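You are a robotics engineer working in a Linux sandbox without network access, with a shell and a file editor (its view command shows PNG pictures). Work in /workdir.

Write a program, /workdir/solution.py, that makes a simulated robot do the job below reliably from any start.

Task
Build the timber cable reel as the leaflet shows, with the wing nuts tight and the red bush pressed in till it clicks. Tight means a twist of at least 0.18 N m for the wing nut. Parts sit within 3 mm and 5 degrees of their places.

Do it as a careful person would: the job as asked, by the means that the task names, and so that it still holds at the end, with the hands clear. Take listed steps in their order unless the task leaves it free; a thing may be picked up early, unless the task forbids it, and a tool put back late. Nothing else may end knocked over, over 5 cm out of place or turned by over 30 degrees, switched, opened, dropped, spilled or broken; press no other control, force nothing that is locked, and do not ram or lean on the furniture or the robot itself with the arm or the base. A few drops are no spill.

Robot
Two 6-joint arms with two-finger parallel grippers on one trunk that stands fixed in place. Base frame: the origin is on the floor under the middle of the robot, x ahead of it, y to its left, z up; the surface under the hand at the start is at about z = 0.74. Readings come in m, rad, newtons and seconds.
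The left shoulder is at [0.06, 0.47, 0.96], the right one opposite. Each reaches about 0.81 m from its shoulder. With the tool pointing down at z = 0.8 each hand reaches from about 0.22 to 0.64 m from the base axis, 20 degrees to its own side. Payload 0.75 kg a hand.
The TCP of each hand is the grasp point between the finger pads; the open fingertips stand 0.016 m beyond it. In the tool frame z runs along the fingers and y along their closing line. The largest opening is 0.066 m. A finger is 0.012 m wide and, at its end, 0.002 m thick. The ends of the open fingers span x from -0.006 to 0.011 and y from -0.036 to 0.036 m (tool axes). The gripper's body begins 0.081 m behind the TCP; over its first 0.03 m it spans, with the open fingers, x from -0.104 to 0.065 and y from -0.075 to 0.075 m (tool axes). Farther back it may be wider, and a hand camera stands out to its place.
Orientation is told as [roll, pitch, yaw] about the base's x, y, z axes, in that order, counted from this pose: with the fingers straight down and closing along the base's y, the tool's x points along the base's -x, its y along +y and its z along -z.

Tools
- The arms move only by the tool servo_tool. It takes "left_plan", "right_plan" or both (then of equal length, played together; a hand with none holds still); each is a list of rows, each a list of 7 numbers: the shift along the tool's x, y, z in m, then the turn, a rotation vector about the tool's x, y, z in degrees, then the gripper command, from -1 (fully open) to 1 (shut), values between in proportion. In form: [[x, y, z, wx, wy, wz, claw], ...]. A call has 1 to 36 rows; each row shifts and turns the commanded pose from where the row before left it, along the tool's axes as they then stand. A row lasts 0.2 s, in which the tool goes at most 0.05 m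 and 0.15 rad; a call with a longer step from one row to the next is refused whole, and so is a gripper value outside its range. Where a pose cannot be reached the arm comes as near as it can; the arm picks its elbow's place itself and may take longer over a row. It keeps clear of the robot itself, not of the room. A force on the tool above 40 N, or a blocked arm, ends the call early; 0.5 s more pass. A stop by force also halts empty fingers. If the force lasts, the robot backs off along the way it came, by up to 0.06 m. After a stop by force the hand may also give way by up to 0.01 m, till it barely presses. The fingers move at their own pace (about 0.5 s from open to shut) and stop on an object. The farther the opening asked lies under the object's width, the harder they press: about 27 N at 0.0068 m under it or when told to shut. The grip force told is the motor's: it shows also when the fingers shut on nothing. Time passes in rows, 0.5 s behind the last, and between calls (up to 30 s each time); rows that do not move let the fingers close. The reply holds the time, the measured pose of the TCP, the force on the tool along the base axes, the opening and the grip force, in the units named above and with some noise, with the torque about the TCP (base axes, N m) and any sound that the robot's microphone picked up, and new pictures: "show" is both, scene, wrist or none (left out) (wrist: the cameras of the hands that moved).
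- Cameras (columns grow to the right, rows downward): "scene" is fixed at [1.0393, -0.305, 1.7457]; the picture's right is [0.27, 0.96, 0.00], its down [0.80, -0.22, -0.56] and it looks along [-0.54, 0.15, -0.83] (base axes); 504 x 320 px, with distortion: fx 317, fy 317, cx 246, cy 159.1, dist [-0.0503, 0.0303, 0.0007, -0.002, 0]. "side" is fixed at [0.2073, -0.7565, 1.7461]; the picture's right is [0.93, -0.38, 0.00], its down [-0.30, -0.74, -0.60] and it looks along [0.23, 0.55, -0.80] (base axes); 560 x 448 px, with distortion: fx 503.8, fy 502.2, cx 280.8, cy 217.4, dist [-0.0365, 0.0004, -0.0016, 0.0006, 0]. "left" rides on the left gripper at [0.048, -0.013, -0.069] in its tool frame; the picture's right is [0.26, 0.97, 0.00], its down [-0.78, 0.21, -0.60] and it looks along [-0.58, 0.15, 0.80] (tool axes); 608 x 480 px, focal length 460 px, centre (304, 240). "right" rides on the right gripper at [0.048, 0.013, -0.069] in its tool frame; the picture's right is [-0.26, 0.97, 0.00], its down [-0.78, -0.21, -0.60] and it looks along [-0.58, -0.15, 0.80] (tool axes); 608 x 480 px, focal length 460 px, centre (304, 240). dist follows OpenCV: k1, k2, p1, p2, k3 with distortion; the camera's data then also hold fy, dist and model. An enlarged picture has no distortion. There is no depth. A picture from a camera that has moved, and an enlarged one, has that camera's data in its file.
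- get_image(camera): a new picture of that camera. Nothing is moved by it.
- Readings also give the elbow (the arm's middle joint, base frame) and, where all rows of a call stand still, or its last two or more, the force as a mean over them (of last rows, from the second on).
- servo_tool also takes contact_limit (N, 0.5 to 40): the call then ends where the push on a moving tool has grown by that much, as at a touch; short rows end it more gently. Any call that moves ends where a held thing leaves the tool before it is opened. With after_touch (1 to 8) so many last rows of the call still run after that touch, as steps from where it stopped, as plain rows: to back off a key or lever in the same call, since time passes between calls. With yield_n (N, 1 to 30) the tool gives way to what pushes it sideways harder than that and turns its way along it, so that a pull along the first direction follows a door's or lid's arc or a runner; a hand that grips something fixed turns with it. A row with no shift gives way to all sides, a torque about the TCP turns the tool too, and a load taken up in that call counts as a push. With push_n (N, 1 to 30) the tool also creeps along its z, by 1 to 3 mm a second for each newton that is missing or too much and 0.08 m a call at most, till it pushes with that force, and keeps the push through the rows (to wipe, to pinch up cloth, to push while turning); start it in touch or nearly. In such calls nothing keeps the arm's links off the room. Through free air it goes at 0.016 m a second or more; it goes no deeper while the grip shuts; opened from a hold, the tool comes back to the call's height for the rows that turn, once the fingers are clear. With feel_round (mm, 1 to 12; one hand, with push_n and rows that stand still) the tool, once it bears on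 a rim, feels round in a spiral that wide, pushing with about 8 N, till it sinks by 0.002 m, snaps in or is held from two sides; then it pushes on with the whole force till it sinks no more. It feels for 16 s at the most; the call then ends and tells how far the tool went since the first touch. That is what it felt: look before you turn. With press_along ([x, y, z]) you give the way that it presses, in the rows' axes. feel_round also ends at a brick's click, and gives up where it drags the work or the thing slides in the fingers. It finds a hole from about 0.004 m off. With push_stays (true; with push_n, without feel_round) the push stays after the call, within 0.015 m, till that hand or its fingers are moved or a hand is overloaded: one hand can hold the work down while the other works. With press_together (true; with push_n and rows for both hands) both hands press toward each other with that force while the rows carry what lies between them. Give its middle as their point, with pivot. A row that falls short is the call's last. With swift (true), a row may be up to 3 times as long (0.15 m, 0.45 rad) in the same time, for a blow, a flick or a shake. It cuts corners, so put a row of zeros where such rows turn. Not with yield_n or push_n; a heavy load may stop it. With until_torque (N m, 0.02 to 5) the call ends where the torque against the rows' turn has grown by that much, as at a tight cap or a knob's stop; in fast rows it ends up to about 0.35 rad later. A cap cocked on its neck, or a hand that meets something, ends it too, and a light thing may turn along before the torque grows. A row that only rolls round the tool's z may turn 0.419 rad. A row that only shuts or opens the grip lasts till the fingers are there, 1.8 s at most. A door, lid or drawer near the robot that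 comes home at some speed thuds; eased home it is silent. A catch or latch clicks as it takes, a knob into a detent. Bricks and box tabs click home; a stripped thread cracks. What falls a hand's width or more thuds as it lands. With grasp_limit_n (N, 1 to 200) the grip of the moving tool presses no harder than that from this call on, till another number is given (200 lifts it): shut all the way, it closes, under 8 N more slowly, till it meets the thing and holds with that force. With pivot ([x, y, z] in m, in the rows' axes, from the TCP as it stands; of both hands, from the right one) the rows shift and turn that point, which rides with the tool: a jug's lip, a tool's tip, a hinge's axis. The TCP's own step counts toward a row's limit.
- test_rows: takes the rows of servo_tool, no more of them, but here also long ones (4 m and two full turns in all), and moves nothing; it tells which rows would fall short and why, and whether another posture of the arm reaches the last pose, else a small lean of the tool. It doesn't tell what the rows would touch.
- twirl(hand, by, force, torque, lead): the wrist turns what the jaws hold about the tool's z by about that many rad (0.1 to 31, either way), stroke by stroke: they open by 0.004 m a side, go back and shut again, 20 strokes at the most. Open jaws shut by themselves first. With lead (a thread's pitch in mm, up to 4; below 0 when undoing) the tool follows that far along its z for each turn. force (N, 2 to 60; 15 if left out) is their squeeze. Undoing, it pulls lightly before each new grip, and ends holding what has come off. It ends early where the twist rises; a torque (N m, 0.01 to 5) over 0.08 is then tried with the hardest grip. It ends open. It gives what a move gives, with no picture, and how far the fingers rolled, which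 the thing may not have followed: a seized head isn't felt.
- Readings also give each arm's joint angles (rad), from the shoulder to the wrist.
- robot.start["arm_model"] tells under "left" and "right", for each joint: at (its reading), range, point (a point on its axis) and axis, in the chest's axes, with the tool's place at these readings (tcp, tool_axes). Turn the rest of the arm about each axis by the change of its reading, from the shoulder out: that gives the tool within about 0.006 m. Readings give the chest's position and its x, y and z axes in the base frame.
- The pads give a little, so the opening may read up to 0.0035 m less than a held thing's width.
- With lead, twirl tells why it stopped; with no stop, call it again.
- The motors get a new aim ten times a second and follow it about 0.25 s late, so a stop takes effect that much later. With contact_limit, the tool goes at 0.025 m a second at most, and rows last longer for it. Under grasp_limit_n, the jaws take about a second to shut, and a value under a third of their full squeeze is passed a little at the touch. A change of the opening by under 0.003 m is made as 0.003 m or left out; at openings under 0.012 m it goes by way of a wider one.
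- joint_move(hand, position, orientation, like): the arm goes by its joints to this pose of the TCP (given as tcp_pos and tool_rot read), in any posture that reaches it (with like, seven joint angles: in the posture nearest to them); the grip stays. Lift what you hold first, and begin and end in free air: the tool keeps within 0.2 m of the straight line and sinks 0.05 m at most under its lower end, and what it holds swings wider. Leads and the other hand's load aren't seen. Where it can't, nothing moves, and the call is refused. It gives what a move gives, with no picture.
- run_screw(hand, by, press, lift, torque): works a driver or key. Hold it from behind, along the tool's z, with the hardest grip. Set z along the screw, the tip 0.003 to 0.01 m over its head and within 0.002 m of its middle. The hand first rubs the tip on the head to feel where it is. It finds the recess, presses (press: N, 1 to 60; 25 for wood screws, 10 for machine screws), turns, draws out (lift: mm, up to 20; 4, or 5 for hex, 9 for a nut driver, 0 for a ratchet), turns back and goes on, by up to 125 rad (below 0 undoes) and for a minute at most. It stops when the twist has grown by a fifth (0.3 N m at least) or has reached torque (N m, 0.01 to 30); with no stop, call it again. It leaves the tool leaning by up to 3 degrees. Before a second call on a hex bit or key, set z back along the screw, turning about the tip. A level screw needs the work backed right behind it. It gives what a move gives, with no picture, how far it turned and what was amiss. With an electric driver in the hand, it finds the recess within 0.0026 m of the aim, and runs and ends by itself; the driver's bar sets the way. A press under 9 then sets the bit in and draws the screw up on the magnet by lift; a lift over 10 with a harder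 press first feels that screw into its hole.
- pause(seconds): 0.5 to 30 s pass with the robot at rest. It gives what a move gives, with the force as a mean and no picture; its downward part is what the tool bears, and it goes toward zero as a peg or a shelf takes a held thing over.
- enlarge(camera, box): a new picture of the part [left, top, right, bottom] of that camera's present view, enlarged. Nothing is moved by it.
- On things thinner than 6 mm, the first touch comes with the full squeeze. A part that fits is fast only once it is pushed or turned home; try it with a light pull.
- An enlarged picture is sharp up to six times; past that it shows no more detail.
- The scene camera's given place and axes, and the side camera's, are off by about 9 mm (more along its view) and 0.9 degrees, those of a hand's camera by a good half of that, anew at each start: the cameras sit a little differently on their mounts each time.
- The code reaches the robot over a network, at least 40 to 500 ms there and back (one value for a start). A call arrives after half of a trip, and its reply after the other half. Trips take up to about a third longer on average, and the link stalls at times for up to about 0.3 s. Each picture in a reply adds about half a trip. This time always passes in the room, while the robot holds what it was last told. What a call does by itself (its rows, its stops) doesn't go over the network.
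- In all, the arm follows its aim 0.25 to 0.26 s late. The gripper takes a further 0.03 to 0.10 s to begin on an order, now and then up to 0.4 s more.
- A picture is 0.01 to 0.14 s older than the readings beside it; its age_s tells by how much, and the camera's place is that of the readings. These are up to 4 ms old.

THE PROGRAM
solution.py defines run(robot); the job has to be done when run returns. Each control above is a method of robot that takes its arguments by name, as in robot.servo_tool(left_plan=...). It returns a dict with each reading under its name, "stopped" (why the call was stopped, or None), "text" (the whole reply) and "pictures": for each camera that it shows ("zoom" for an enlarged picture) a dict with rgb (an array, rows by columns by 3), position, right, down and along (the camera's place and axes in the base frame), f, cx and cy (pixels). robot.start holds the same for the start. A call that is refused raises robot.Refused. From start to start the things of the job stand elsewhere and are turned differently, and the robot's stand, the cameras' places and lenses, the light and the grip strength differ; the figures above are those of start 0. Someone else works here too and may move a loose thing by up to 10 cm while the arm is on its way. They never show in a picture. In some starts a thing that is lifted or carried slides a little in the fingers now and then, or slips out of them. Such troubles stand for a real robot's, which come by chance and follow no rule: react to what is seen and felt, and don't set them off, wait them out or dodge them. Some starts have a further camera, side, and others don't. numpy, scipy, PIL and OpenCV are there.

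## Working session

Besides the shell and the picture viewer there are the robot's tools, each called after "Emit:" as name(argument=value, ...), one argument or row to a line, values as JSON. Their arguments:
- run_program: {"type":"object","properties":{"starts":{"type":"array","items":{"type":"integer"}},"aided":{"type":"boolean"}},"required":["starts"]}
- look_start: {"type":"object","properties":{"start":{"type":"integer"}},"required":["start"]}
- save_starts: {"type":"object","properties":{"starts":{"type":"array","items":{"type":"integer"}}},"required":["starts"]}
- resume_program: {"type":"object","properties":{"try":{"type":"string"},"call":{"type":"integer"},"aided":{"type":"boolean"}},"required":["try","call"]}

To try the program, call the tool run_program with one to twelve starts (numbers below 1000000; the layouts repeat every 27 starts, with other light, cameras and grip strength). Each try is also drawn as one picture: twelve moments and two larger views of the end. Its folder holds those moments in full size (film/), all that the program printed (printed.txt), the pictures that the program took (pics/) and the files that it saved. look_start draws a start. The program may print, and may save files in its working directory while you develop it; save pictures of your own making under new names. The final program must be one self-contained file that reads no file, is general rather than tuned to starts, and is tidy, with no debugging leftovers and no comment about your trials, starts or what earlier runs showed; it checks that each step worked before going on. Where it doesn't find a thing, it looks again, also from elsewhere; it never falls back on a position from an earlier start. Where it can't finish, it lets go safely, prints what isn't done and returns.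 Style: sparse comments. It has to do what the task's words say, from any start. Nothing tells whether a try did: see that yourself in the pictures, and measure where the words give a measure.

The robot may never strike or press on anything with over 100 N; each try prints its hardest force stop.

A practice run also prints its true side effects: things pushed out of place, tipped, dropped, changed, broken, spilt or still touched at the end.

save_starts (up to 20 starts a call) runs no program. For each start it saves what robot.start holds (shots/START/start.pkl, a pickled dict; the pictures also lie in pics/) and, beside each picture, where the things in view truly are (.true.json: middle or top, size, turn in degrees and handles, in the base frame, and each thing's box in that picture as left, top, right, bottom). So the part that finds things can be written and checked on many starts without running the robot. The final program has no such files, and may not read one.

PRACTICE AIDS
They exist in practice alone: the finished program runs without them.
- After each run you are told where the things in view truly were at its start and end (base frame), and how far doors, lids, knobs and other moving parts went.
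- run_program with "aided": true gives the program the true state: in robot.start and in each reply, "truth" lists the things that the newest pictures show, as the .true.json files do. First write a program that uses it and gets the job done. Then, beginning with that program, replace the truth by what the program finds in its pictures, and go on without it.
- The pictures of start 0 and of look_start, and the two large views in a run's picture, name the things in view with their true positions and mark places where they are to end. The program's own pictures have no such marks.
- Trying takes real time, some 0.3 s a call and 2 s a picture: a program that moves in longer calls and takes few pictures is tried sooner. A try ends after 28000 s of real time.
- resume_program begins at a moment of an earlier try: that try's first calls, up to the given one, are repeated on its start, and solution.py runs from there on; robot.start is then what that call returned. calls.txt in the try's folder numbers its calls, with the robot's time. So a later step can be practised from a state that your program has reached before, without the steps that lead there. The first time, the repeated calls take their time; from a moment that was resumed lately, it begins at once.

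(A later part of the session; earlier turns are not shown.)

```bash
cd /workdir && cp -r runs/028_start* keep/ && cp -r src keep/src_028 && du -sh keep/028* && for s in 81 82 83 86 89 90 91 93 95 98; do echo "== $s"; grep -n "TROUBLE" keep/028_start$s/dbg.txt | cut -c1-170 | head -30; done
```

```text
602M	keep/028_start81
462M	keep/028_start82
109M	keep/028_start83
104M	keep/028_start86
577M	keep/028_start89
322M	keep/028_start90
101M	keep/028_start91
142M	keep/028_start93
118M	keep/028_start95
546M	keep/028_start98
== 81
178:228 510 TROUBLE Trouble('the fingers missed the stave')
184:232 520 TROUBLE Lost('the stave was lost from sight')
355:450 1020 TROUBLE Lost('the tube was lost from sight')
360:507 1270 TROUBLE Trouble('a tube cannot be found')
368:565 1460 TROUBLE Trouble('a tube cannot be found')
375:624 1656 TROUBLE Trouble('a tube cannot be found')
384:687 1873 TROUBLE Trouble('a tube cannot be found')
390:745 2066 TROUBLE Trouble('a tube cannot be found')
399:806 2263 TROUBLE Trouble('a tube cannot be found')
405:866 2462 TROUBLE Trouble('a tube cannot be found')
411:924 2654 TROUBLE Trouble('a tube cannot be found')
418:983 2844 TROUBLE Trouble('a tube cannot be found')
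423:1040 3029 TROUBLE Trouble('a tube cannot be found')
431:1100 3232 TROUBLE Trouble('a tube cannot be found')
438:1161 3437 TROUBLE Trouble('a tube cannot be found')
443:1218 3614 TROUBLE Trouble('a tube cannot be found')
450:1277 3794 TROUBLE Trouble('a tube cannot be found')
458:1337 3985 TROUBLE Trouble('a tube cannot be found')
465:1396 4169 TROUBLE Trouble('a tube cannot be found')
473:1456 4360 TROUBLE Trouble('a tube cannot be found')
481:1516 4553 TROUBLE Trouble('a tube cannot be found')
489:1575 4738 TROUBLE Trouble('a tube cannot be found')
500:1637 4942 TROUBLE Trouble('a tube cannot be found')
507:1696 5128 TROUBLE Trouble('a tube cannot be found')
515:1756 5323 TROUBLE Trouble('a tube cannot be found')
524:1817 5520 TROUBLE Trouble('a tube cannot be found')
== 82
78:81 242 TROUBLE Lost('the stave was lost from sight')
307:389 893 TROUBLE Lost('the tube was lost from sight')
311:445 1132 TROUBLE Trouble('the left arm was stopped on its way')
319:504 1328 TROUBLE Trouble('the left arm was stopped on its way')
324:560 1517 TROUBLE Trouble('the left arm was stopped on its way')
330:618 1716 TROUBLE Trouble('a tube cannot be found')
336:675 1910 TROUBLE Trouble('the left arm was stopped on its way')
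342:733 2108 TROUBLE Trouble('a tube cannot be found')
347:789 2291 TROUBLE Trouble('the left arm was stopped on its way')
353:846 2479 TROUBLE Trouble('the left arm was stopped on its way')
357:901 2660 TROUBLE Trouble('the left arm was stopped on its way')
363:958 2847 TROUBLE Trouble('the left arm was stopped on its way')
369:1015 3037 TROUBLE Trouble('the left arm was stopped on its way')
374:1072 3229 TROUBLE Trouble('a tube cannot be found')
378:1127 3408 TROUBLE Trouble('the left arm was stopped on its way')
384:1184 3590 TROUBLE Trouble('the left arm was stopped on its way')
389:1241 3772 TROUBLE Trouble('a tube cannot be found')
393:1297 3951 TROUBLE Trouble('a tube cannot be found')
399:1354 4134 TROUBLE Trouble('the left arm was stopped on its way')
405:1412 4322 TROUBLE Trouble('a tube cannot be found')
412:1470 4511 TROUBLE Trouble('the left arm was stopped on its way')
416:1525 4689 TROUBLE Trouble('the left arm was stopped on its way')
421:1581 4871 TROUBLE Trouble('the left arm was stopped on its way')
427:1639 5064 TROUBLE Trouble('a tube cannot be found')
431:1695 5244 TROUBLE Trouble('a tube cannot be found')
== 83
365:403 930 TROUBLE Trouble('the fingers missed the washer')
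428:481 1063 TROUBLE Trouble('the fingers missed the wing nut')
433:484 1070 TROUBLE Trouble('the right arm was stopped on its way')
504:590 1307 TROUBLE Trouble('the fingers do not get round the wing nut')
587:723 1590 TROUBLE Trouble('the fingers missed the wing nut')
== 86
50:42 180 TROUBLE Lost('the bush was lost from sight')
358:441 1060 TROUBLE Trouble('the fingers missed the washer')
378:471 1127 TROUBLE Trouble('the fingers missed the washer')
440:552 1281 TROUBLE Trouble('the fingers missed the washer')
720:982 2272 TROUBLE Trouble('no hand can move the bush')
724:982 2272 TROUBLE Trouble('no hand can move the bush')
728:982 2272 TROUBLE Trouble('no hand can move the bush')
732:982 2272 TROUBLE Trouble('no hand can move the bush')
736:982 2272 TROUBLE Trouble('no hand can move the bush')
740:982 2272 TROUBLE Trouble('no hand can move the bush')
744:982 2272 TROUBLE Trouble('no hand can move the bush')
748:982 2272 TROUBLE Trouble('no hand can move the bush')
752:982 2272 TROUBLE Trouble('no hand can move the bush')
756:982 2272 TROUBLE Trouble('no hand can move the bush')
760:982 2272 TROUBLE Trouble('no hand can move the bush')
764:982 2272 TROUBLE Trouble('no hand can move the bush')
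768:982 2272 TROUBLE Trouble('no hand can move the bush')
772:982 2272 TROUBLE Trouble('no hand can move the bush')
776:982 2272 TROUBLE Trouble('no hand can move the bush')
780:982 2272 TROUBLE Trouble('no hand can move the bush')
784:982 2272 TROUBLE Trouble('no hand can move the bush')
788:982 2272 TROUBLE Trouble('no hand can move the bush')
792:982 2272 TROUBLE Trouble('no hand can move the bush')
796:982 2272 TROUBLE Trouble('no hand can move the bush')
800:982 2272 TROUBLE Trouble('no hand can move the bush')
804:982 2272 TROUBLE Trouble('no hand can move the bush')
808:982 2272 TROUBLE Trouble('no hand can move the bush')
812:982 2272 TROUBLE Trouble('no hand can move the bush')
== 89
461:552 1225 TROUBLE Lost('the wing nut was lost from sight')
484:580 1294 TROUBLE Trouble('the fingers missed the wing nut')
491:584 1302 TROUBLE Lost('the wing nut was lost from sight')
642:889 2274 TROUBLE Trouble('the fingers missed the wing nut')
652:899 2295 TROUBLE Trouble('the wing nut sits badly in the fingers')
655:900 2301 TROUBLE Lost('the wing nut was lost from sight')
663:955 2697 TROUBLE Trouble('the right hand cannot go straight there')
669:956 2706 TROUBLE Trouble('the right hand cannot go straight there')
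746:1114 3206 TROUBLE Trouble('a wing nut cannot be found')
751:1171 3509 TROUBLE Trouble('a wing nut cannot be found')
756:1228 3814 TROUBLE Trouble('a wing nut cannot be found')
759:1283 4111 TROUBLE Trouble('a wing nut cannot be found')
762:1338 4399 TROUBLE Trouble('a wing nut cannot be found')
765:1395 4696 TROUBLE Trouble('a wing nut cannot be found')
767:1449 4984 TROUBLE Trouble('a wing nut cannot be found')
770:1504 5280 TROUBLE Trouble('a wing nut cannot be found')
772:1558 5579 TROUBLE Trouble('a wing nut cannot be found')
774:1612 5873 TROUBLE Trouble('a wing nut cannot be found')
777:1667 6159 TROUBLE Trouble('a wing nut cannot be found')
779:1721 6459 TROUBLE Trouble('a wing nut cannot be found')
781:1775 6750 TROUBLE Trouble('a wing nut cannot be found')
785:1831 7045 TROUBLE Trouble('a wing nut cannot be found')
789:1889 7364 TROUBLE Trouble('a wing nut cannot be found')
791:1943 7674 TROUBLE Trouble('a wing nut cannot be found')
794:1998 7998 TROUBLE Trouble('a wing nut cannot be found')
796:2052 8327 TROUBLE Trouble('a wing nut cannot be found')
798:2106 8648 TROUBLE Trouble('a wing nut cannot be found')
800:2160 8965 TROUBLE Trouble('a wing nut cannot be found')
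802:2214 9274 TROUBLE Trouble('a wing nut cannot be found')
805:2269 9580 TROUBLE Trouble('a wing nut cannot be found')
== 90
380:452 918 TROUBLE Trouble('the fingers missed the washer')
498:616 1221 TROUBLE Moved('the reel was lost from sight')
580:747 1470 TROUBLE Trouble('the fingers missed the wing nut')
727:985 1917 TROUBLE Trouble('the fingers missed the wing nut')
734:989 1929 TROUBLE Lost('the wing nut was lost from sight')
758:1017 1984 TROUBLE Trouble('the fingers missed the wing nut')
765:1021 1993 TROUBLE Lost('the wing nut was lost from sight')
771:1088 2415 TROUBLE Trouble('a wing nut cannot be found')
775:1145 2689 TROUBLE Trouble('a wing nut cannot be found')
781:1205 2984 TROUBLE Trouble('a wing nut cannot be found')
786:1264 3272 TROUBLE Trouble('a wing nut cannot be found')
790:1325 3569 TROUBLE Trouble('a wing nut cannot be found')
794:1383 3868 TROUBLE Trouble('a wing nut cannot be found')
798:1441 4161 TROUBLE Trouble('a wing nut cannot be found')
804:1501 4460 TROUBLE Trouble('a wing nut cannot be found')
808:1558 4735 TROUBLE Trouble('a wing nut cannot be found')
813:1616 5035 TROUBLE Trouble('a wing nut cannot be found')
818:1674 5331 TROUBLE Trouble('a wing nut cannot be found')
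832:1736 5616 TROUBLE Lost('the wing nut was lost from sight')
== 91
512:635 1306 TROUBLE Trouble('the fingers do not get round the wing nut')
661:875 1789 TROUBLE Trouble('the fingers do not get round the wing nut')
667:878 1799 TROUBLE Trouble('the left hand cannot go straight there')
== 93
99:110 263 TROUBLE Lost('the stave was lost from sight')
148:244 748 TROUBLE Trouble('the stave does not go in')
244:384 948 TROUBLE Trouble('the stave does not go in')
303:477 1082 TROUBLE Trouble('the stave does not go in')
359:546 1202 TROUBLE Lost('the stave was lost from sight')
403:674 1697 TROUBLE Trouble('the stave does not go in')
443:774 2063 TROUBLE Trouble('no hand can move the stave')
447:774 2063 TROUBLE Trouble('no hand can move the stave')
451:774 2063 TROUBLE Trouble('no hand can move the stave')
455:774 2063 TROUBLE Trouble('no hand can move the stave')
459:774 2063 TROUBLE Trouble('no hand can move the stave')
463:774 2063 TROUBLE Trouble('no hand can move the stave')
467:774 2063 TROUBLE Trouble('no hand can move the stave')
471:774 2063 TROUBLE Trouble('no hand can move the stave')
475:774 2063 TROUBLE Trouble('no hand can move the stave')
479:774 2063 TROUBLE Trouble('no hand can move the stave')
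483:774 2063 TROUBLE Trouble('no hand can move the stave')
487:774 2063 TROUBLE Trouble('no hand can move the stave')
491:774 2063 TROUBLE Trouble('no hand can move the stave')
495:774 2063 TROUBLE Trouble('no hand can move the stave')
499:774 2063 TROUBLE Trouble('no hand can move the stave')
503:774 2063 TROUBLE Trouble('no hand can move the stave')
507:774 2063 TROUBLE Trouble('no hand can move the stave')
511:774 2063 TROUBLE Trouble('no hand can move the stave')
515:774 2063 TROUBLE Trouble('no hand can move the stave')
519:774 2063 TROUBLE Trouble('no hand can move the stave')
523:774 2063 TROUBLE Trouble('no hand can move the stave')
527:774 2063 TROUBLE Trouble('no hand can move the stave')
531:774 2063 TROUBLE Trouble('no hand can move the stave')
== 95
376:464 1031 TROUBLE Lost('the washer was lost from sight')
414:507 1115 TROUBLE Trouble('the fingers missed the washer')
553:702 1513 TROUBLE Lost('the wing nut was lost from sight')
567:744 1748 TROUBLE Trouble('the fingers missed the wing nut')
650:864 2000 TROUBLE Trouble('the fingers missed the wing nut')
660:874 2022 TROUBLE Lost('the wing nut was lost from sight')
739:993 2275 TROUBLE Trouble('the fingers missed the wing nut')
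746:997 2282 TROUBLE Lost('the wing nut was lost from sight')
757:1005 2302 TROUBLE Trouble('the fingers missed the wing nut')
764:1009 2314 TROUBLE Lost('the wing nut was lost from sight')
772:1012 2330 TROUBLE Trouble('the left hand cannot go straight there')
778:1013 2332 TROUBLE Trouble('the left hand cannot go straight there')
784:1014 2334 TROUBLE Trouble('the left hand cannot go straight there')
790:1015 2337 TROUBLE Trouble('the left hand cannot go straight there')
799:1021 2351 TROUBLE Trouble('the fingers missed the wing nut')
808:1032 2372 TROUBLE Trouble('the fingers missed the wing nut')
== 98
181:227 541 TROUBLE Trouble('the fingers missed the stave')
272:346 796 TROUBLE Trouble('the fingers missed the stave')
279:351 809 TROUBLE Lost('the stave was lost from sight')
287:425 1233 TROUBLE Trouble('a stave cannot be found')
298:487 1527 TROUBLE Trouble('a stave cannot be found')
308:549 1827 TROUBLE Trouble('a stave cannot be found')
318:611 2111 TROUBLE Trouble('a stave cannot be found')
329:674 2403 TROUBLE Trouble('a stave cannot be found')
342:741 2718 TROUBLE Trouble('a stave cannot be found')
353:804 3015 TROUBLE Trouble('a stave cannot be found')
364:867 3283 TROUBLE Trouble('a stave cannot be found')
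378:933 3568 TROUBLE Trouble('a stave cannot be found')
389:996 3840 TROUBLE Trouble('a stave cannot be found')
401:1060 4122 TROUBLE Trouble('a stave cannot be found')
413:1124 4413 TROUBLE Trouble('a stave cannot be found')
425:1188 4703 TROUBLE Trouble('a stave cannot be found')
436:1251 4981 TROUBLE Trouble('a stave cannot be found')
449:1316 5268 TROUBLE Trouble('a stave cannot be found')
464:1385 5571 TROUBLE Trouble('a stave cannot be found')
473:1446 5843 TROUBLE Trouble('a stave cannot be found')
485:1509 6122 TROUBLE Trouble('a stave cannot be found')
498:1573 6415 TROUBLE Trouble('a stave cannot be found')
507:1634 6691 TROUBLE Trouble('a stave cannot be found')
518:1697 6966 TROUBLE Trouble('a stave cannot be found')
534:1763 7255 TROUBLE Trouble('a stave cannot be found')
```

```bash
cd /workdir && cat src/a_math.py src/b_arm.py
```

```text
"""Builds the timber cable reel: tube, eight staves, upper flange, washers, wing nuts, red bush."""
import contextlib
import copy
import functools
import itertools

import cv2
import numpy as np
from scipy.optimize import least_squares
from scipy.spatial import ConvexHull

cv2.setNumThreads(1)
MM = 0.001
DEG = np.pi / 180
BENCH = 0.74
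X, Y, Z = np.eye(3)


class Trouble(Exception):
    """A step did not work out."""


# ---------------------------------------------------------------- poses

def unit(v):
    return v / (np.linalg.norm(v, axis=-1, keepdims=True) + 1e-12)


def norm(v):
    return float(np.linalg.norm(v))


def first(pair):
    return pair[0]


def wrap(a, period=2 * np.pi):
    return (a + period / 2) % period - period / 2


def heading(a):
    return np.array([np.cos(a), np.sin(a), 0.0])


def bearing(v):
    return float(np.arctan2(v[1], v[0]))


def rot(v):
    return cv2.Rodrigues(np.asarray(v, float))[0]


def rotvec(R):
    v = 0.5 * np.array([R[2, 1] - R[1, 2], R[0, 2] - R[2, 0], R[1, 0] - R[0, 1]])
    s, c = norm(v), (R[0, 0] + R[1, 1] + R[2, 2] - 1) / 2
    if s < 1e-6:
        return v if c > 0 else cv2.Rodrigues(np.ascontiguousarray(R[:3, :3]))[0].ravel()
    return v * np.arctan2(s, c) / s


def swing(a, b):
    """The least rotation that takes direction a to direction b."""
    v = np.cross(a, b)
    return rot(unit(v) * np.arctan2(norm(v), a @ b))


def pose(p=(0, 0, 0), R=None):
    T = np.eye(4)
    T[:3, 3] = p
    if R is not None:
        T[:3, :3] = R
    return T


def flat(x, y, z, yaw=0.0):
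    return pose((x, y, z), rot(Z * yaw))


def inv(T):
    return pose(-T[:3, :3].T @ T[:3, 3], T[:3, :3].T)


def put(T, P):
    return np.asarray(P, float) @ T[:3, :3].T + T[:3, 3]


def at(T):
    return T[:3, 3].copy()


def yaw_of(T):
    return bearing(T[:3, 0])


def lean_of(T):
    return float(np.arccos(np.clip(T[2, 2], -1, 1)))


def moved(T, v):
    return pose(v) @ T


def nudge(T, d):
    """T shifted by d[:3] and turned about its own origin by d[3:], both along the outer axes."""
    return pose(T[:3, 3] + d[:3], rot(d[3:]) @ T[:3, :3])


def gap(A, B):
    """The nudge that takes B to A."""
    return np.r_[A[:3, 3] - B[:3, 3], rotvec(A[:3, :3] @ B[:3, :3].T)]


def levelled(T):
    return pose(at(T), swing(T[:3, 2], Z) @ T[:3, :3])


def skew(v):
    return np.array([[0, -v[2], v[1]], [v[2], 0, -v[0]], [-v[1], v[0], 0]])


def downward(yaw, pitch=0.0):
    """Tool axes with the camera looking toward yaw, the fingers leaning that way by pitch."""
    return rot(Z * yaw) @ rot(-Y * pitch) @ np.diag([-1.0, 1.0, -1.0])


# ---------------------------------------------------------------- arms

WRIST_TO_TOOL = np.array([[0.0, 0, 1], [0, 1, 0], [-1, 0, 0]])
OPENING, TIP, PAD = 66 * MM, 15.7 * MM, 4 * MM
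# Half the band in which friction holds each joint against its command, in rad; the shoulder's grows with its load.
STICTION = np.array([2.6, 2.0, 4.8, 4.0, 4.5, 4.2]) * 1e-3
SHOULDER, ROLL = np.eye(6)[[1, 5]]
# How far off a joint ends once it has been moved.
SCATTER = np.array([1.2, 2.6, 1.8, 2.0, 2.0, 2.0]) * 1e-3


class Arm:
    """One arm: its kinematics, the error of its readings and its moves. Poses are true poses."""

    def __init__(self, robot, side):
        self.robot, self.side, self.reply = robot, side, robot.start
        model = robot.start['arm_model'][side]
        joints = [0, 1, 3, 4, 5, 6]
        points = np.array(model['point'] + [model['tcp']])
        self.mirror = 1 if side == 'right' else -1
        self.signs = np.array([self.mirror, 1, 1, self.mirror, 1, self.mirror])
        self.base = points[1] + robot.start['chest position']
        self.links = [norm(points[b] - points[a]) for a, b in ((1, 3), (3, 5), (5, 7))]
        upper = points[3] - points[1]
        self.rest = np.arctan2(upper[2], upper[:2] @ unit(points[5, :2] - points[1, :2])) + model['at'][1]
        self.limits = np.array(model['range'])[joints]
        self.error = np.zeros(16)
        self.load = 0.0
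        self.slack = np.zeros(6)
        self.opening = OPENING
        self.doubt = 61
        self.looked = None
        self.parked = self.clicked = False
        self.part = self.grasp = self.held = None
        self.read(robot.start)
        self.lens = inv(self.chain(self.q)[0]) @ camera_pose(robot.start['pictures'][side])

    def chain(self, q):
        """Tool pose, joint axes and points on them, for the arm without errors."""
        turn = rot(Z * q[0])
        lift = self.rest - q[1]
        elbow = self.base + turn @ np.array([np.cos(lift), 0, np.sin(lift)]) * self.links[0]
        fore = turn @ rot(Y * (q[1] + q[2] - np.pi / 2))
        wrist = elbow + fore[:, 0] * self.links[1]
        hand = fore @ rot(X * q[3]) @ rot(Y * q[4])
        T = pose(wrist + hand[:, 0] * self.links[2], hand @ rot(X * q[5]) @ WRIST_TO_TOOL)
        axes = np.array([Z, turn[:, 1], turn[:, 1], fore[:, 0], hand[:, 1], hand[:, 0]])
        return T, axes, np.array([self.base, self.base, elbow, wrist, wrist, wrist])

    def place_wrist(self, azimuth, out, up, pointing):
        """The first five joints for a wrist place and a finger direction, or None."""
        a, b, _ = self.links
        span = np.hypot(out, up)
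        if not 0.12 < span < a + b - 1e-4:
            return None
        lift = np.arctan2(up, out) + np.arccos((a * a + span * span - b * b) / (2 * a * span))
        pitch = np.arctan2(up - a * np.sin(lift), out - a * np.cos(lift))
        d = (rot(Z * azimuth) @ rot(-Y * pitch)).T @ pointing
        shoulder = self.rest - lift
        return np.array([azimuth, shoulder, np.pi / 2 - shoulder - pitch,
                         np.arctan2(d[1], -d[2]), np.arccos(np.clip(d[0], -1, 1)), 0.0])

    def unchain(self, T):
        w = at(T) - T[:3, 2] * self.links[2] - self.base
        q = self.place_wrist(bearing(w), np.hypot(w[0], w[1]), w[2], T[:3, 2])
        if q is not None:
            x = self.chain(q)[0][:3, :3].T @ T[:3, 0]
            q[5] = np.arctan2(x[1], x[0])
        return q

    def torques(self, q, load):
        """Gravity's torque on each joint, from rough link masses."""
        T, axes, points = self.chain(q)
        places = np.array([(points[1] + points[2]) / 2, (points[2] + points[3]) / 2, put(T, (0, 0, -0.115)), at(T)])
        weights = np.array([7.8, 6.9, 8.8, load]) * (np.arange(6)[:, None] <= [1, 2, 4, 4])
        arms = weights @ places - weights.sum(1)[:, None] * points
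        return axes[:, 1] * arms[:, 0] - axes[:, 0] * arms[:, 1]

    def bend(self, q, load=None):
        """True joint angles less the read ones."""
        give = np.r_[0, self.error[12:16], 0]
        return self.error[:6] + give * (self.torques(q, self.load if load is None else load) - [0, 6, 3.5, 0, 0, 0])

    def true(self, q, load=None):
        return self.chain(q + self.bend(q, load))[0]

    def mount(self):
        return self.lens @ pose(self.error[6:9], rot(self.error[9:12]))

    def solve(self, T, spare=0.0):
        """Joint readings at which the tool truly is at T, or None."""
        aim = self.unchain(T)
        if aim is None:
            return None
        q = aim - self.bend(aim - self.bend(aim))
        room = np.minimum(q - self.limits[:, 0], self.limits[:, 1] - q)
        straight = np.pi / 2 - self.rest
        if room.min() < 0.08 + spare or q[2] < straight + 0.2 + spare or q[4] < 0.2 + spare or abs(q[3]) > 2.0:
            return None
        return q

    def read(self, reply):
        self.reply = reply
        angles = np.array(reply[self.side + '_joint angles'])[[0, 1, 3, 4, 5, 6]] * self.signs
        roll, pitch, yaw = reply[self.side + '_tool_rot']
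        T = pose(reply[self.side + '_tcp_pos'], rot(Z * yaw) @ rot(Y * pitch) @ rot(X * roll) @ downward(0))
        q = self.unchain(T)
        self.q = q if q is not None and np.abs(q - angles).max() < 0.02 else angles

    @property
    def tool(self):
        return self.true(self.q)

    @property
    def width(self):
        return self.reply[self.side + '_width']

    @property
    def twist(self):
        return self.reply[self.side + '_wrist_torque'][2]

    def send(self, rows, aim=None, **options):
        """Runs rows that take the joints' command to aim, or leave it. False if they ended early."""
        claw = float(np.clip(1 - 2 * self.opening / OPENING, -1, 1))
        rows = [[float(v) for v in row] + [claw] for row in rows]
        aim = self.q + self.slack if aim is None else aim
        self.parked = False
        self.read(self.robot.servo_tool(**{self.side + '_plan': rows}, **options))
        heard = self.reply['text'].partition('heard:')[2].partition('\n')[0]
        if heard: log('  HEARD', heard)
        self.clicked |= 'snap' in heard or 'click' in heard
        stopped = self.reply['stopped'] or 'out of reach' in self.reply['text']
        self.slack = np.zeros(6) if stopped else aim - self.q
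        return not stopped

    def follow(self, path, rest=0, show=None, bearing_on=False, lead=1, **options):
        """Runs through joint readings, leading each joint by its friction. False if it ended early."""
        path = list(path)
        band = lead * (STICTION + SHOULDER * 0.0017 * abs(self.torques(path[-1], self.load)[1]))
        while path:
            last, slack, rows = self.q, np.clip(self.slack, -band, band), []
            T = self.chain(last + self.slack)[0]
            while path and len(rows) < 30:
                q = path.pop(0)
                slack = np.where(np.abs(q - last) > 4e-4, np.sign(q - last) * band, slack)
                U = self.chain(q + slack)[0]
                d = gap(inv(T) @ U, np.eye(4))
                count = int(max(norm(d[:3]) / 0.049, norm(d[3:]) / 0.148)) + 1
                rows += [np.r_[rot(-d[3:] * k / count) @ d[:3], d[3:] / DEG] / count for k in range(count)]
                T, last = U, q
            rows += [np.zeros(6)] * (0 if path else rest)
            if not self.send(rows, last + slack, **options, **({'show': show} if show and not path else {})):
                return False
            if lead and not bearing_on:
                self.slack = np.clip(self.slack, -band, band)
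        return True

    def arc(self, start, goal):
        """Joint readings from start to goal, with the wrist going round the shoulder."""
        ends = []
        for q in (start, goal):
            T, _, points = self.chain(q)
            w = points[3] - self.base
            ends.append(np.r_[q[0], w @ heading(q[0]), w[2], rot(-Z * q[0]) @ T[:3, 2], q[5] + q[3] * np.cos(q[4])])
        d = ends[1] - ends[0]
        shift = norm(at(self.chain(goal)[0]) - at(self.chain(start)[0]))
        path = []
        for t in eased(max(shift / 0.038, abs(d[0]) / 0.085, np.hypot(norm(d[3:6]), d[6] - d[0]) / 0.125))[:-1]:
            s = ends[0] + t * d
            pointing = unit(s[3:6])
            up = s[2] + self.links[2] * (s[5] - pointing[2])
            q = self.place_wrist(s[0], min(s[1], np.sqrt(0.603 ** 2 - up ** 2)), up, rot(Z * s[0]) @ pointing)
            q[5] = s[6] - q[3] * np.cos(q[4])
            path.append(np.clip(q, self.limits[:, 0] + 0.06, self.limits[:, 1] - 0.06))
        return path + [goal]

    def line(self, start, goal, step=0.025):
        """Joint readings along the straight way between two poses."""
        d = gap(goal, start)
        path = [self.solve(nudge(start, d * t), -0.06) for t in eased(max(norm(d[:3]) / step, norm(d[3:]) / 0.11))]
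        if any(q is None for q in path) or np.abs(np.diff(path + path[-1:], axis=0)).max() > 1.0:
            raise Trouble('the %s hand cannot go straight there' % self.side)
        return path

    def glide(self, goal, step=0.025, **options):
        return self.follow(self.line(self.tool, goal, step), **options)

    def raised(self, T, height):
        """T lifted to that height, and drawn in as far as the arm's reach asks."""
        inward = -heading(bearing(at(T) - self.base))
        for pull in np.arange(0, 0.2, 0.01):
            U = moved(T, Z * max(height - T[2, 3], 0) + inward * pull)
            if self.solve(U, -0.04) is not None:
                return U
        raise Trouble('the %s hand cannot rise there' % self.side)

    def rise(self, T, height):
        """Joint readings from T up to that height."""
        steps = eased((height - T[2, 3]) / 0.035) if height > T[2, 3] + 0.003 else []
        return [self.solve(self.raised(T, T[2, 3] + t * (height - T[2, 3])), -0.06) for t in steps]

    def across(self, start, goal):
        """Like arc, but by way of an upright hand where the wrist would pass through straight."""
        path = self.arc(start, goal)
        if min(q[4] for q in path) < min(start[4], goal[4], 0.3) - 0.03:
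            middle = self.chain(path[len(path) // 2])[0]
            upright = self.raised(pose(at(middle), swing(middle[:3, 2], -Z) @ middle[:3, :3]), 0)
            via = self.solve(upright, -0.06)
            path = self.arc(start, via) + self.arc(via, goal)
        return path

    def viewpoint(self, target, R, distance, row=120):
        """The pose with axes R that has the target in that picture row, so far from the camera."""
        return pose(target - R @ put(self.mount(), unit(np.array([0, (row - 240) / 460, 1])) * distance), R)

    def jacobian(self, q, point):
        _, axes, places = self.chain(q + self.bend(q))
        return np.vstack([np.cross(axes, put(self.true(q), point) - places).T, axes.T])

    def dipped(self, point, z):
        """The joints as they are, but with the shoulder turned till that point of the tool is at z."""
        q = self.q
        for _ in range(2):
            q = q + SHOULDER * (z - put(self.true(q), point)[2]) / self.jacobian(q, point)[2, 1]
        return q

    def settle(self, goal, point=(PAD, 0, 0.01), within=0.7 * MM, upright=None, tries=6):
        """Moves as few joints as will do, till that point of the tool is at its goal.

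        Without upright, the point is only lined up, so that the shoulder alone will lower it to the goal."""
        weights = 1 / np.array([within, within, upright or 1, 0.02, 0.02, 0.025])
        for attempt in range(tries + 1):
            q = self.q if upright else self.dipped(point, put(goal, point)[2])
            miss = weights * gap(goal @ pose(point), self.true(q) @ pose(point))
            if norm(miss) < 1 + 0.1 * attempt or attempt == tries:
                log('  settle', attempt, miss / weights * 1e3, round((self.tool[2, 3] - goal[2, 3]) * 1e3, 1))
                return
            J = self.jacobian(q, point)
            J = (J if upright else J - np.outer(J[:, 1], J[2] / J[2, 1])) * weights[:, None]
            choices = []
            for moving in itertools.product((0, 1), repeat=6):
                step = np.linalg.solve((J * moving).T @ (J * moving) + 300 * np.eye(6), (J * moving).T @ miss)
                choices.append((norm(miss - J @ step) ** 2 + norm(J * moving * SCATTER) ** 2, step))
            step = min(choices[1:], key=first)[1]
            if not upright and put(self.true(self.q + step), point)[2] < put(goal, point)[2] + 1.5 * MM:
                step -= SHOULDER * 0.006
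            self.follow([self.q + step])

    def poise(self, goal, point, height):
        """The pose from which the shoulder alone lowers that point of the tool by height to its goal."""
        q = self.solve(goal, -0.06)
        if q is None:
            raise Trouble('the %s hand does not reach there' % self.side)
        return self.true(q + SHOULDER * height / self.jacobian(q, point)[2, 1])

    def line_up(self, goal, point):
        """Brings that point of the tool to just above its goal."""
        above = self.poise(goal, point, 6 * MM)
        self.follow(self.line(self.tool, moved(above, Z * 5 * MM), 0.012) + [self.solve(above, -0.06)])
        self.settle(goal, point)

    def dip(self, point, z, beyond, step=4 * MM):
        """Lowers that point to z by the shoulder alone, and gives its height once it is there or borne."""
        start = self.q
        for extra in np.arange(0, beyond + 1e-6, step):
            aim = self.dipped(point, z - extra)
            self.follow([start + SHOULDER * (aim - start)], bearing_on=True)
            height = put(self.tool, point)[2]
            if height < z + 1.5 * MM:
                break
        log('  dip', extra * 1e3, round((height - z) * 1e3, 1))
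        return height

    def borne_down(self, q, beyond):
        """The joints led past q by that much, so that the tool pushes straight down."""
        lever = self.jacobian(q, np.zeros(3))[2]
        push = np.array([0, lever[1], 0.6 * lever[2], 0, 0, 0])
        return q - push * beyond / (push @ lever)

    def press(self, goal, beyond, step=0.008):
        """Goes to the goal and bears down; gives how far above the goal the tool stays."""
        path = self.line(self.tool, goal, step)
        self.follow(path + [self.borne_down(path[-1], beyond)], bearing_on=True)
        return self.tool[2, 3] - goal[2, 3]

    def touch_down(self, goal):
        """Goes down to the goal and on, till something bears the tool."""
        self.glide(moved(goal, Z * 2 * MM), 0.008)
        start = self.q
        for beyond in np.arange(3, 20, 4) * MM:
            aim = self.dipped(np.zeros(3), goal[2, 3] - beyond)
            self.follow([start + SHOULDER * (aim - start)], bearing_on=True)
            if self.tool[2, 3] - goal[2, 3] + beyond > 3.5 * MM:
                break
        log('  touch', beyond * 1e3, gap(self.tool, goal) * 1e3)
        return self.tool[2, 3] - goal[2, 3]

    def roll(self, angle, pace=0.4, **options):
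        """Turns the last joint alone, by pace a row. False if it ended early."""
        count = int(abs(angle) / pace) + 1
        return self.send([ROLL * angle / DEG / count] * count, self.q + self.slack + ROLL * angle, **options)

    def grip(self, opening):
        """Sets the fingers, with any push taken off the arm."""
        self.opening = opening
        self.follow([self.q], rest=2, lead=0)

    def look(self):
        """A picture taken at rest."""
        if self.side not in self.reply['pictures'] or self.looked is self.reply:
            self.send([np.zeros(6)], show='wrist')
        self.looked = self.reply
        return View(self.reply['pictures'][self.side], self)


def eased(rows):
    """Shares of a way that takes that many rows at full pace, with a gentle start and end."""
    n = int(rows + 1.7) if rows > 0.3 else 1
    pace = np.minimum(np.minimum(np.arange(n) + 1, n - np.arange(n) - 0.3) / 2, 1)
    return np.cumsum(pace) / pace.sum()


def camera_pose(picture):
    u, _, v = np.linalg.svd(np.stack([picture['right'], picture['down'], picture['along']], 1))
    return pose(picture['position'], u @ v)
```

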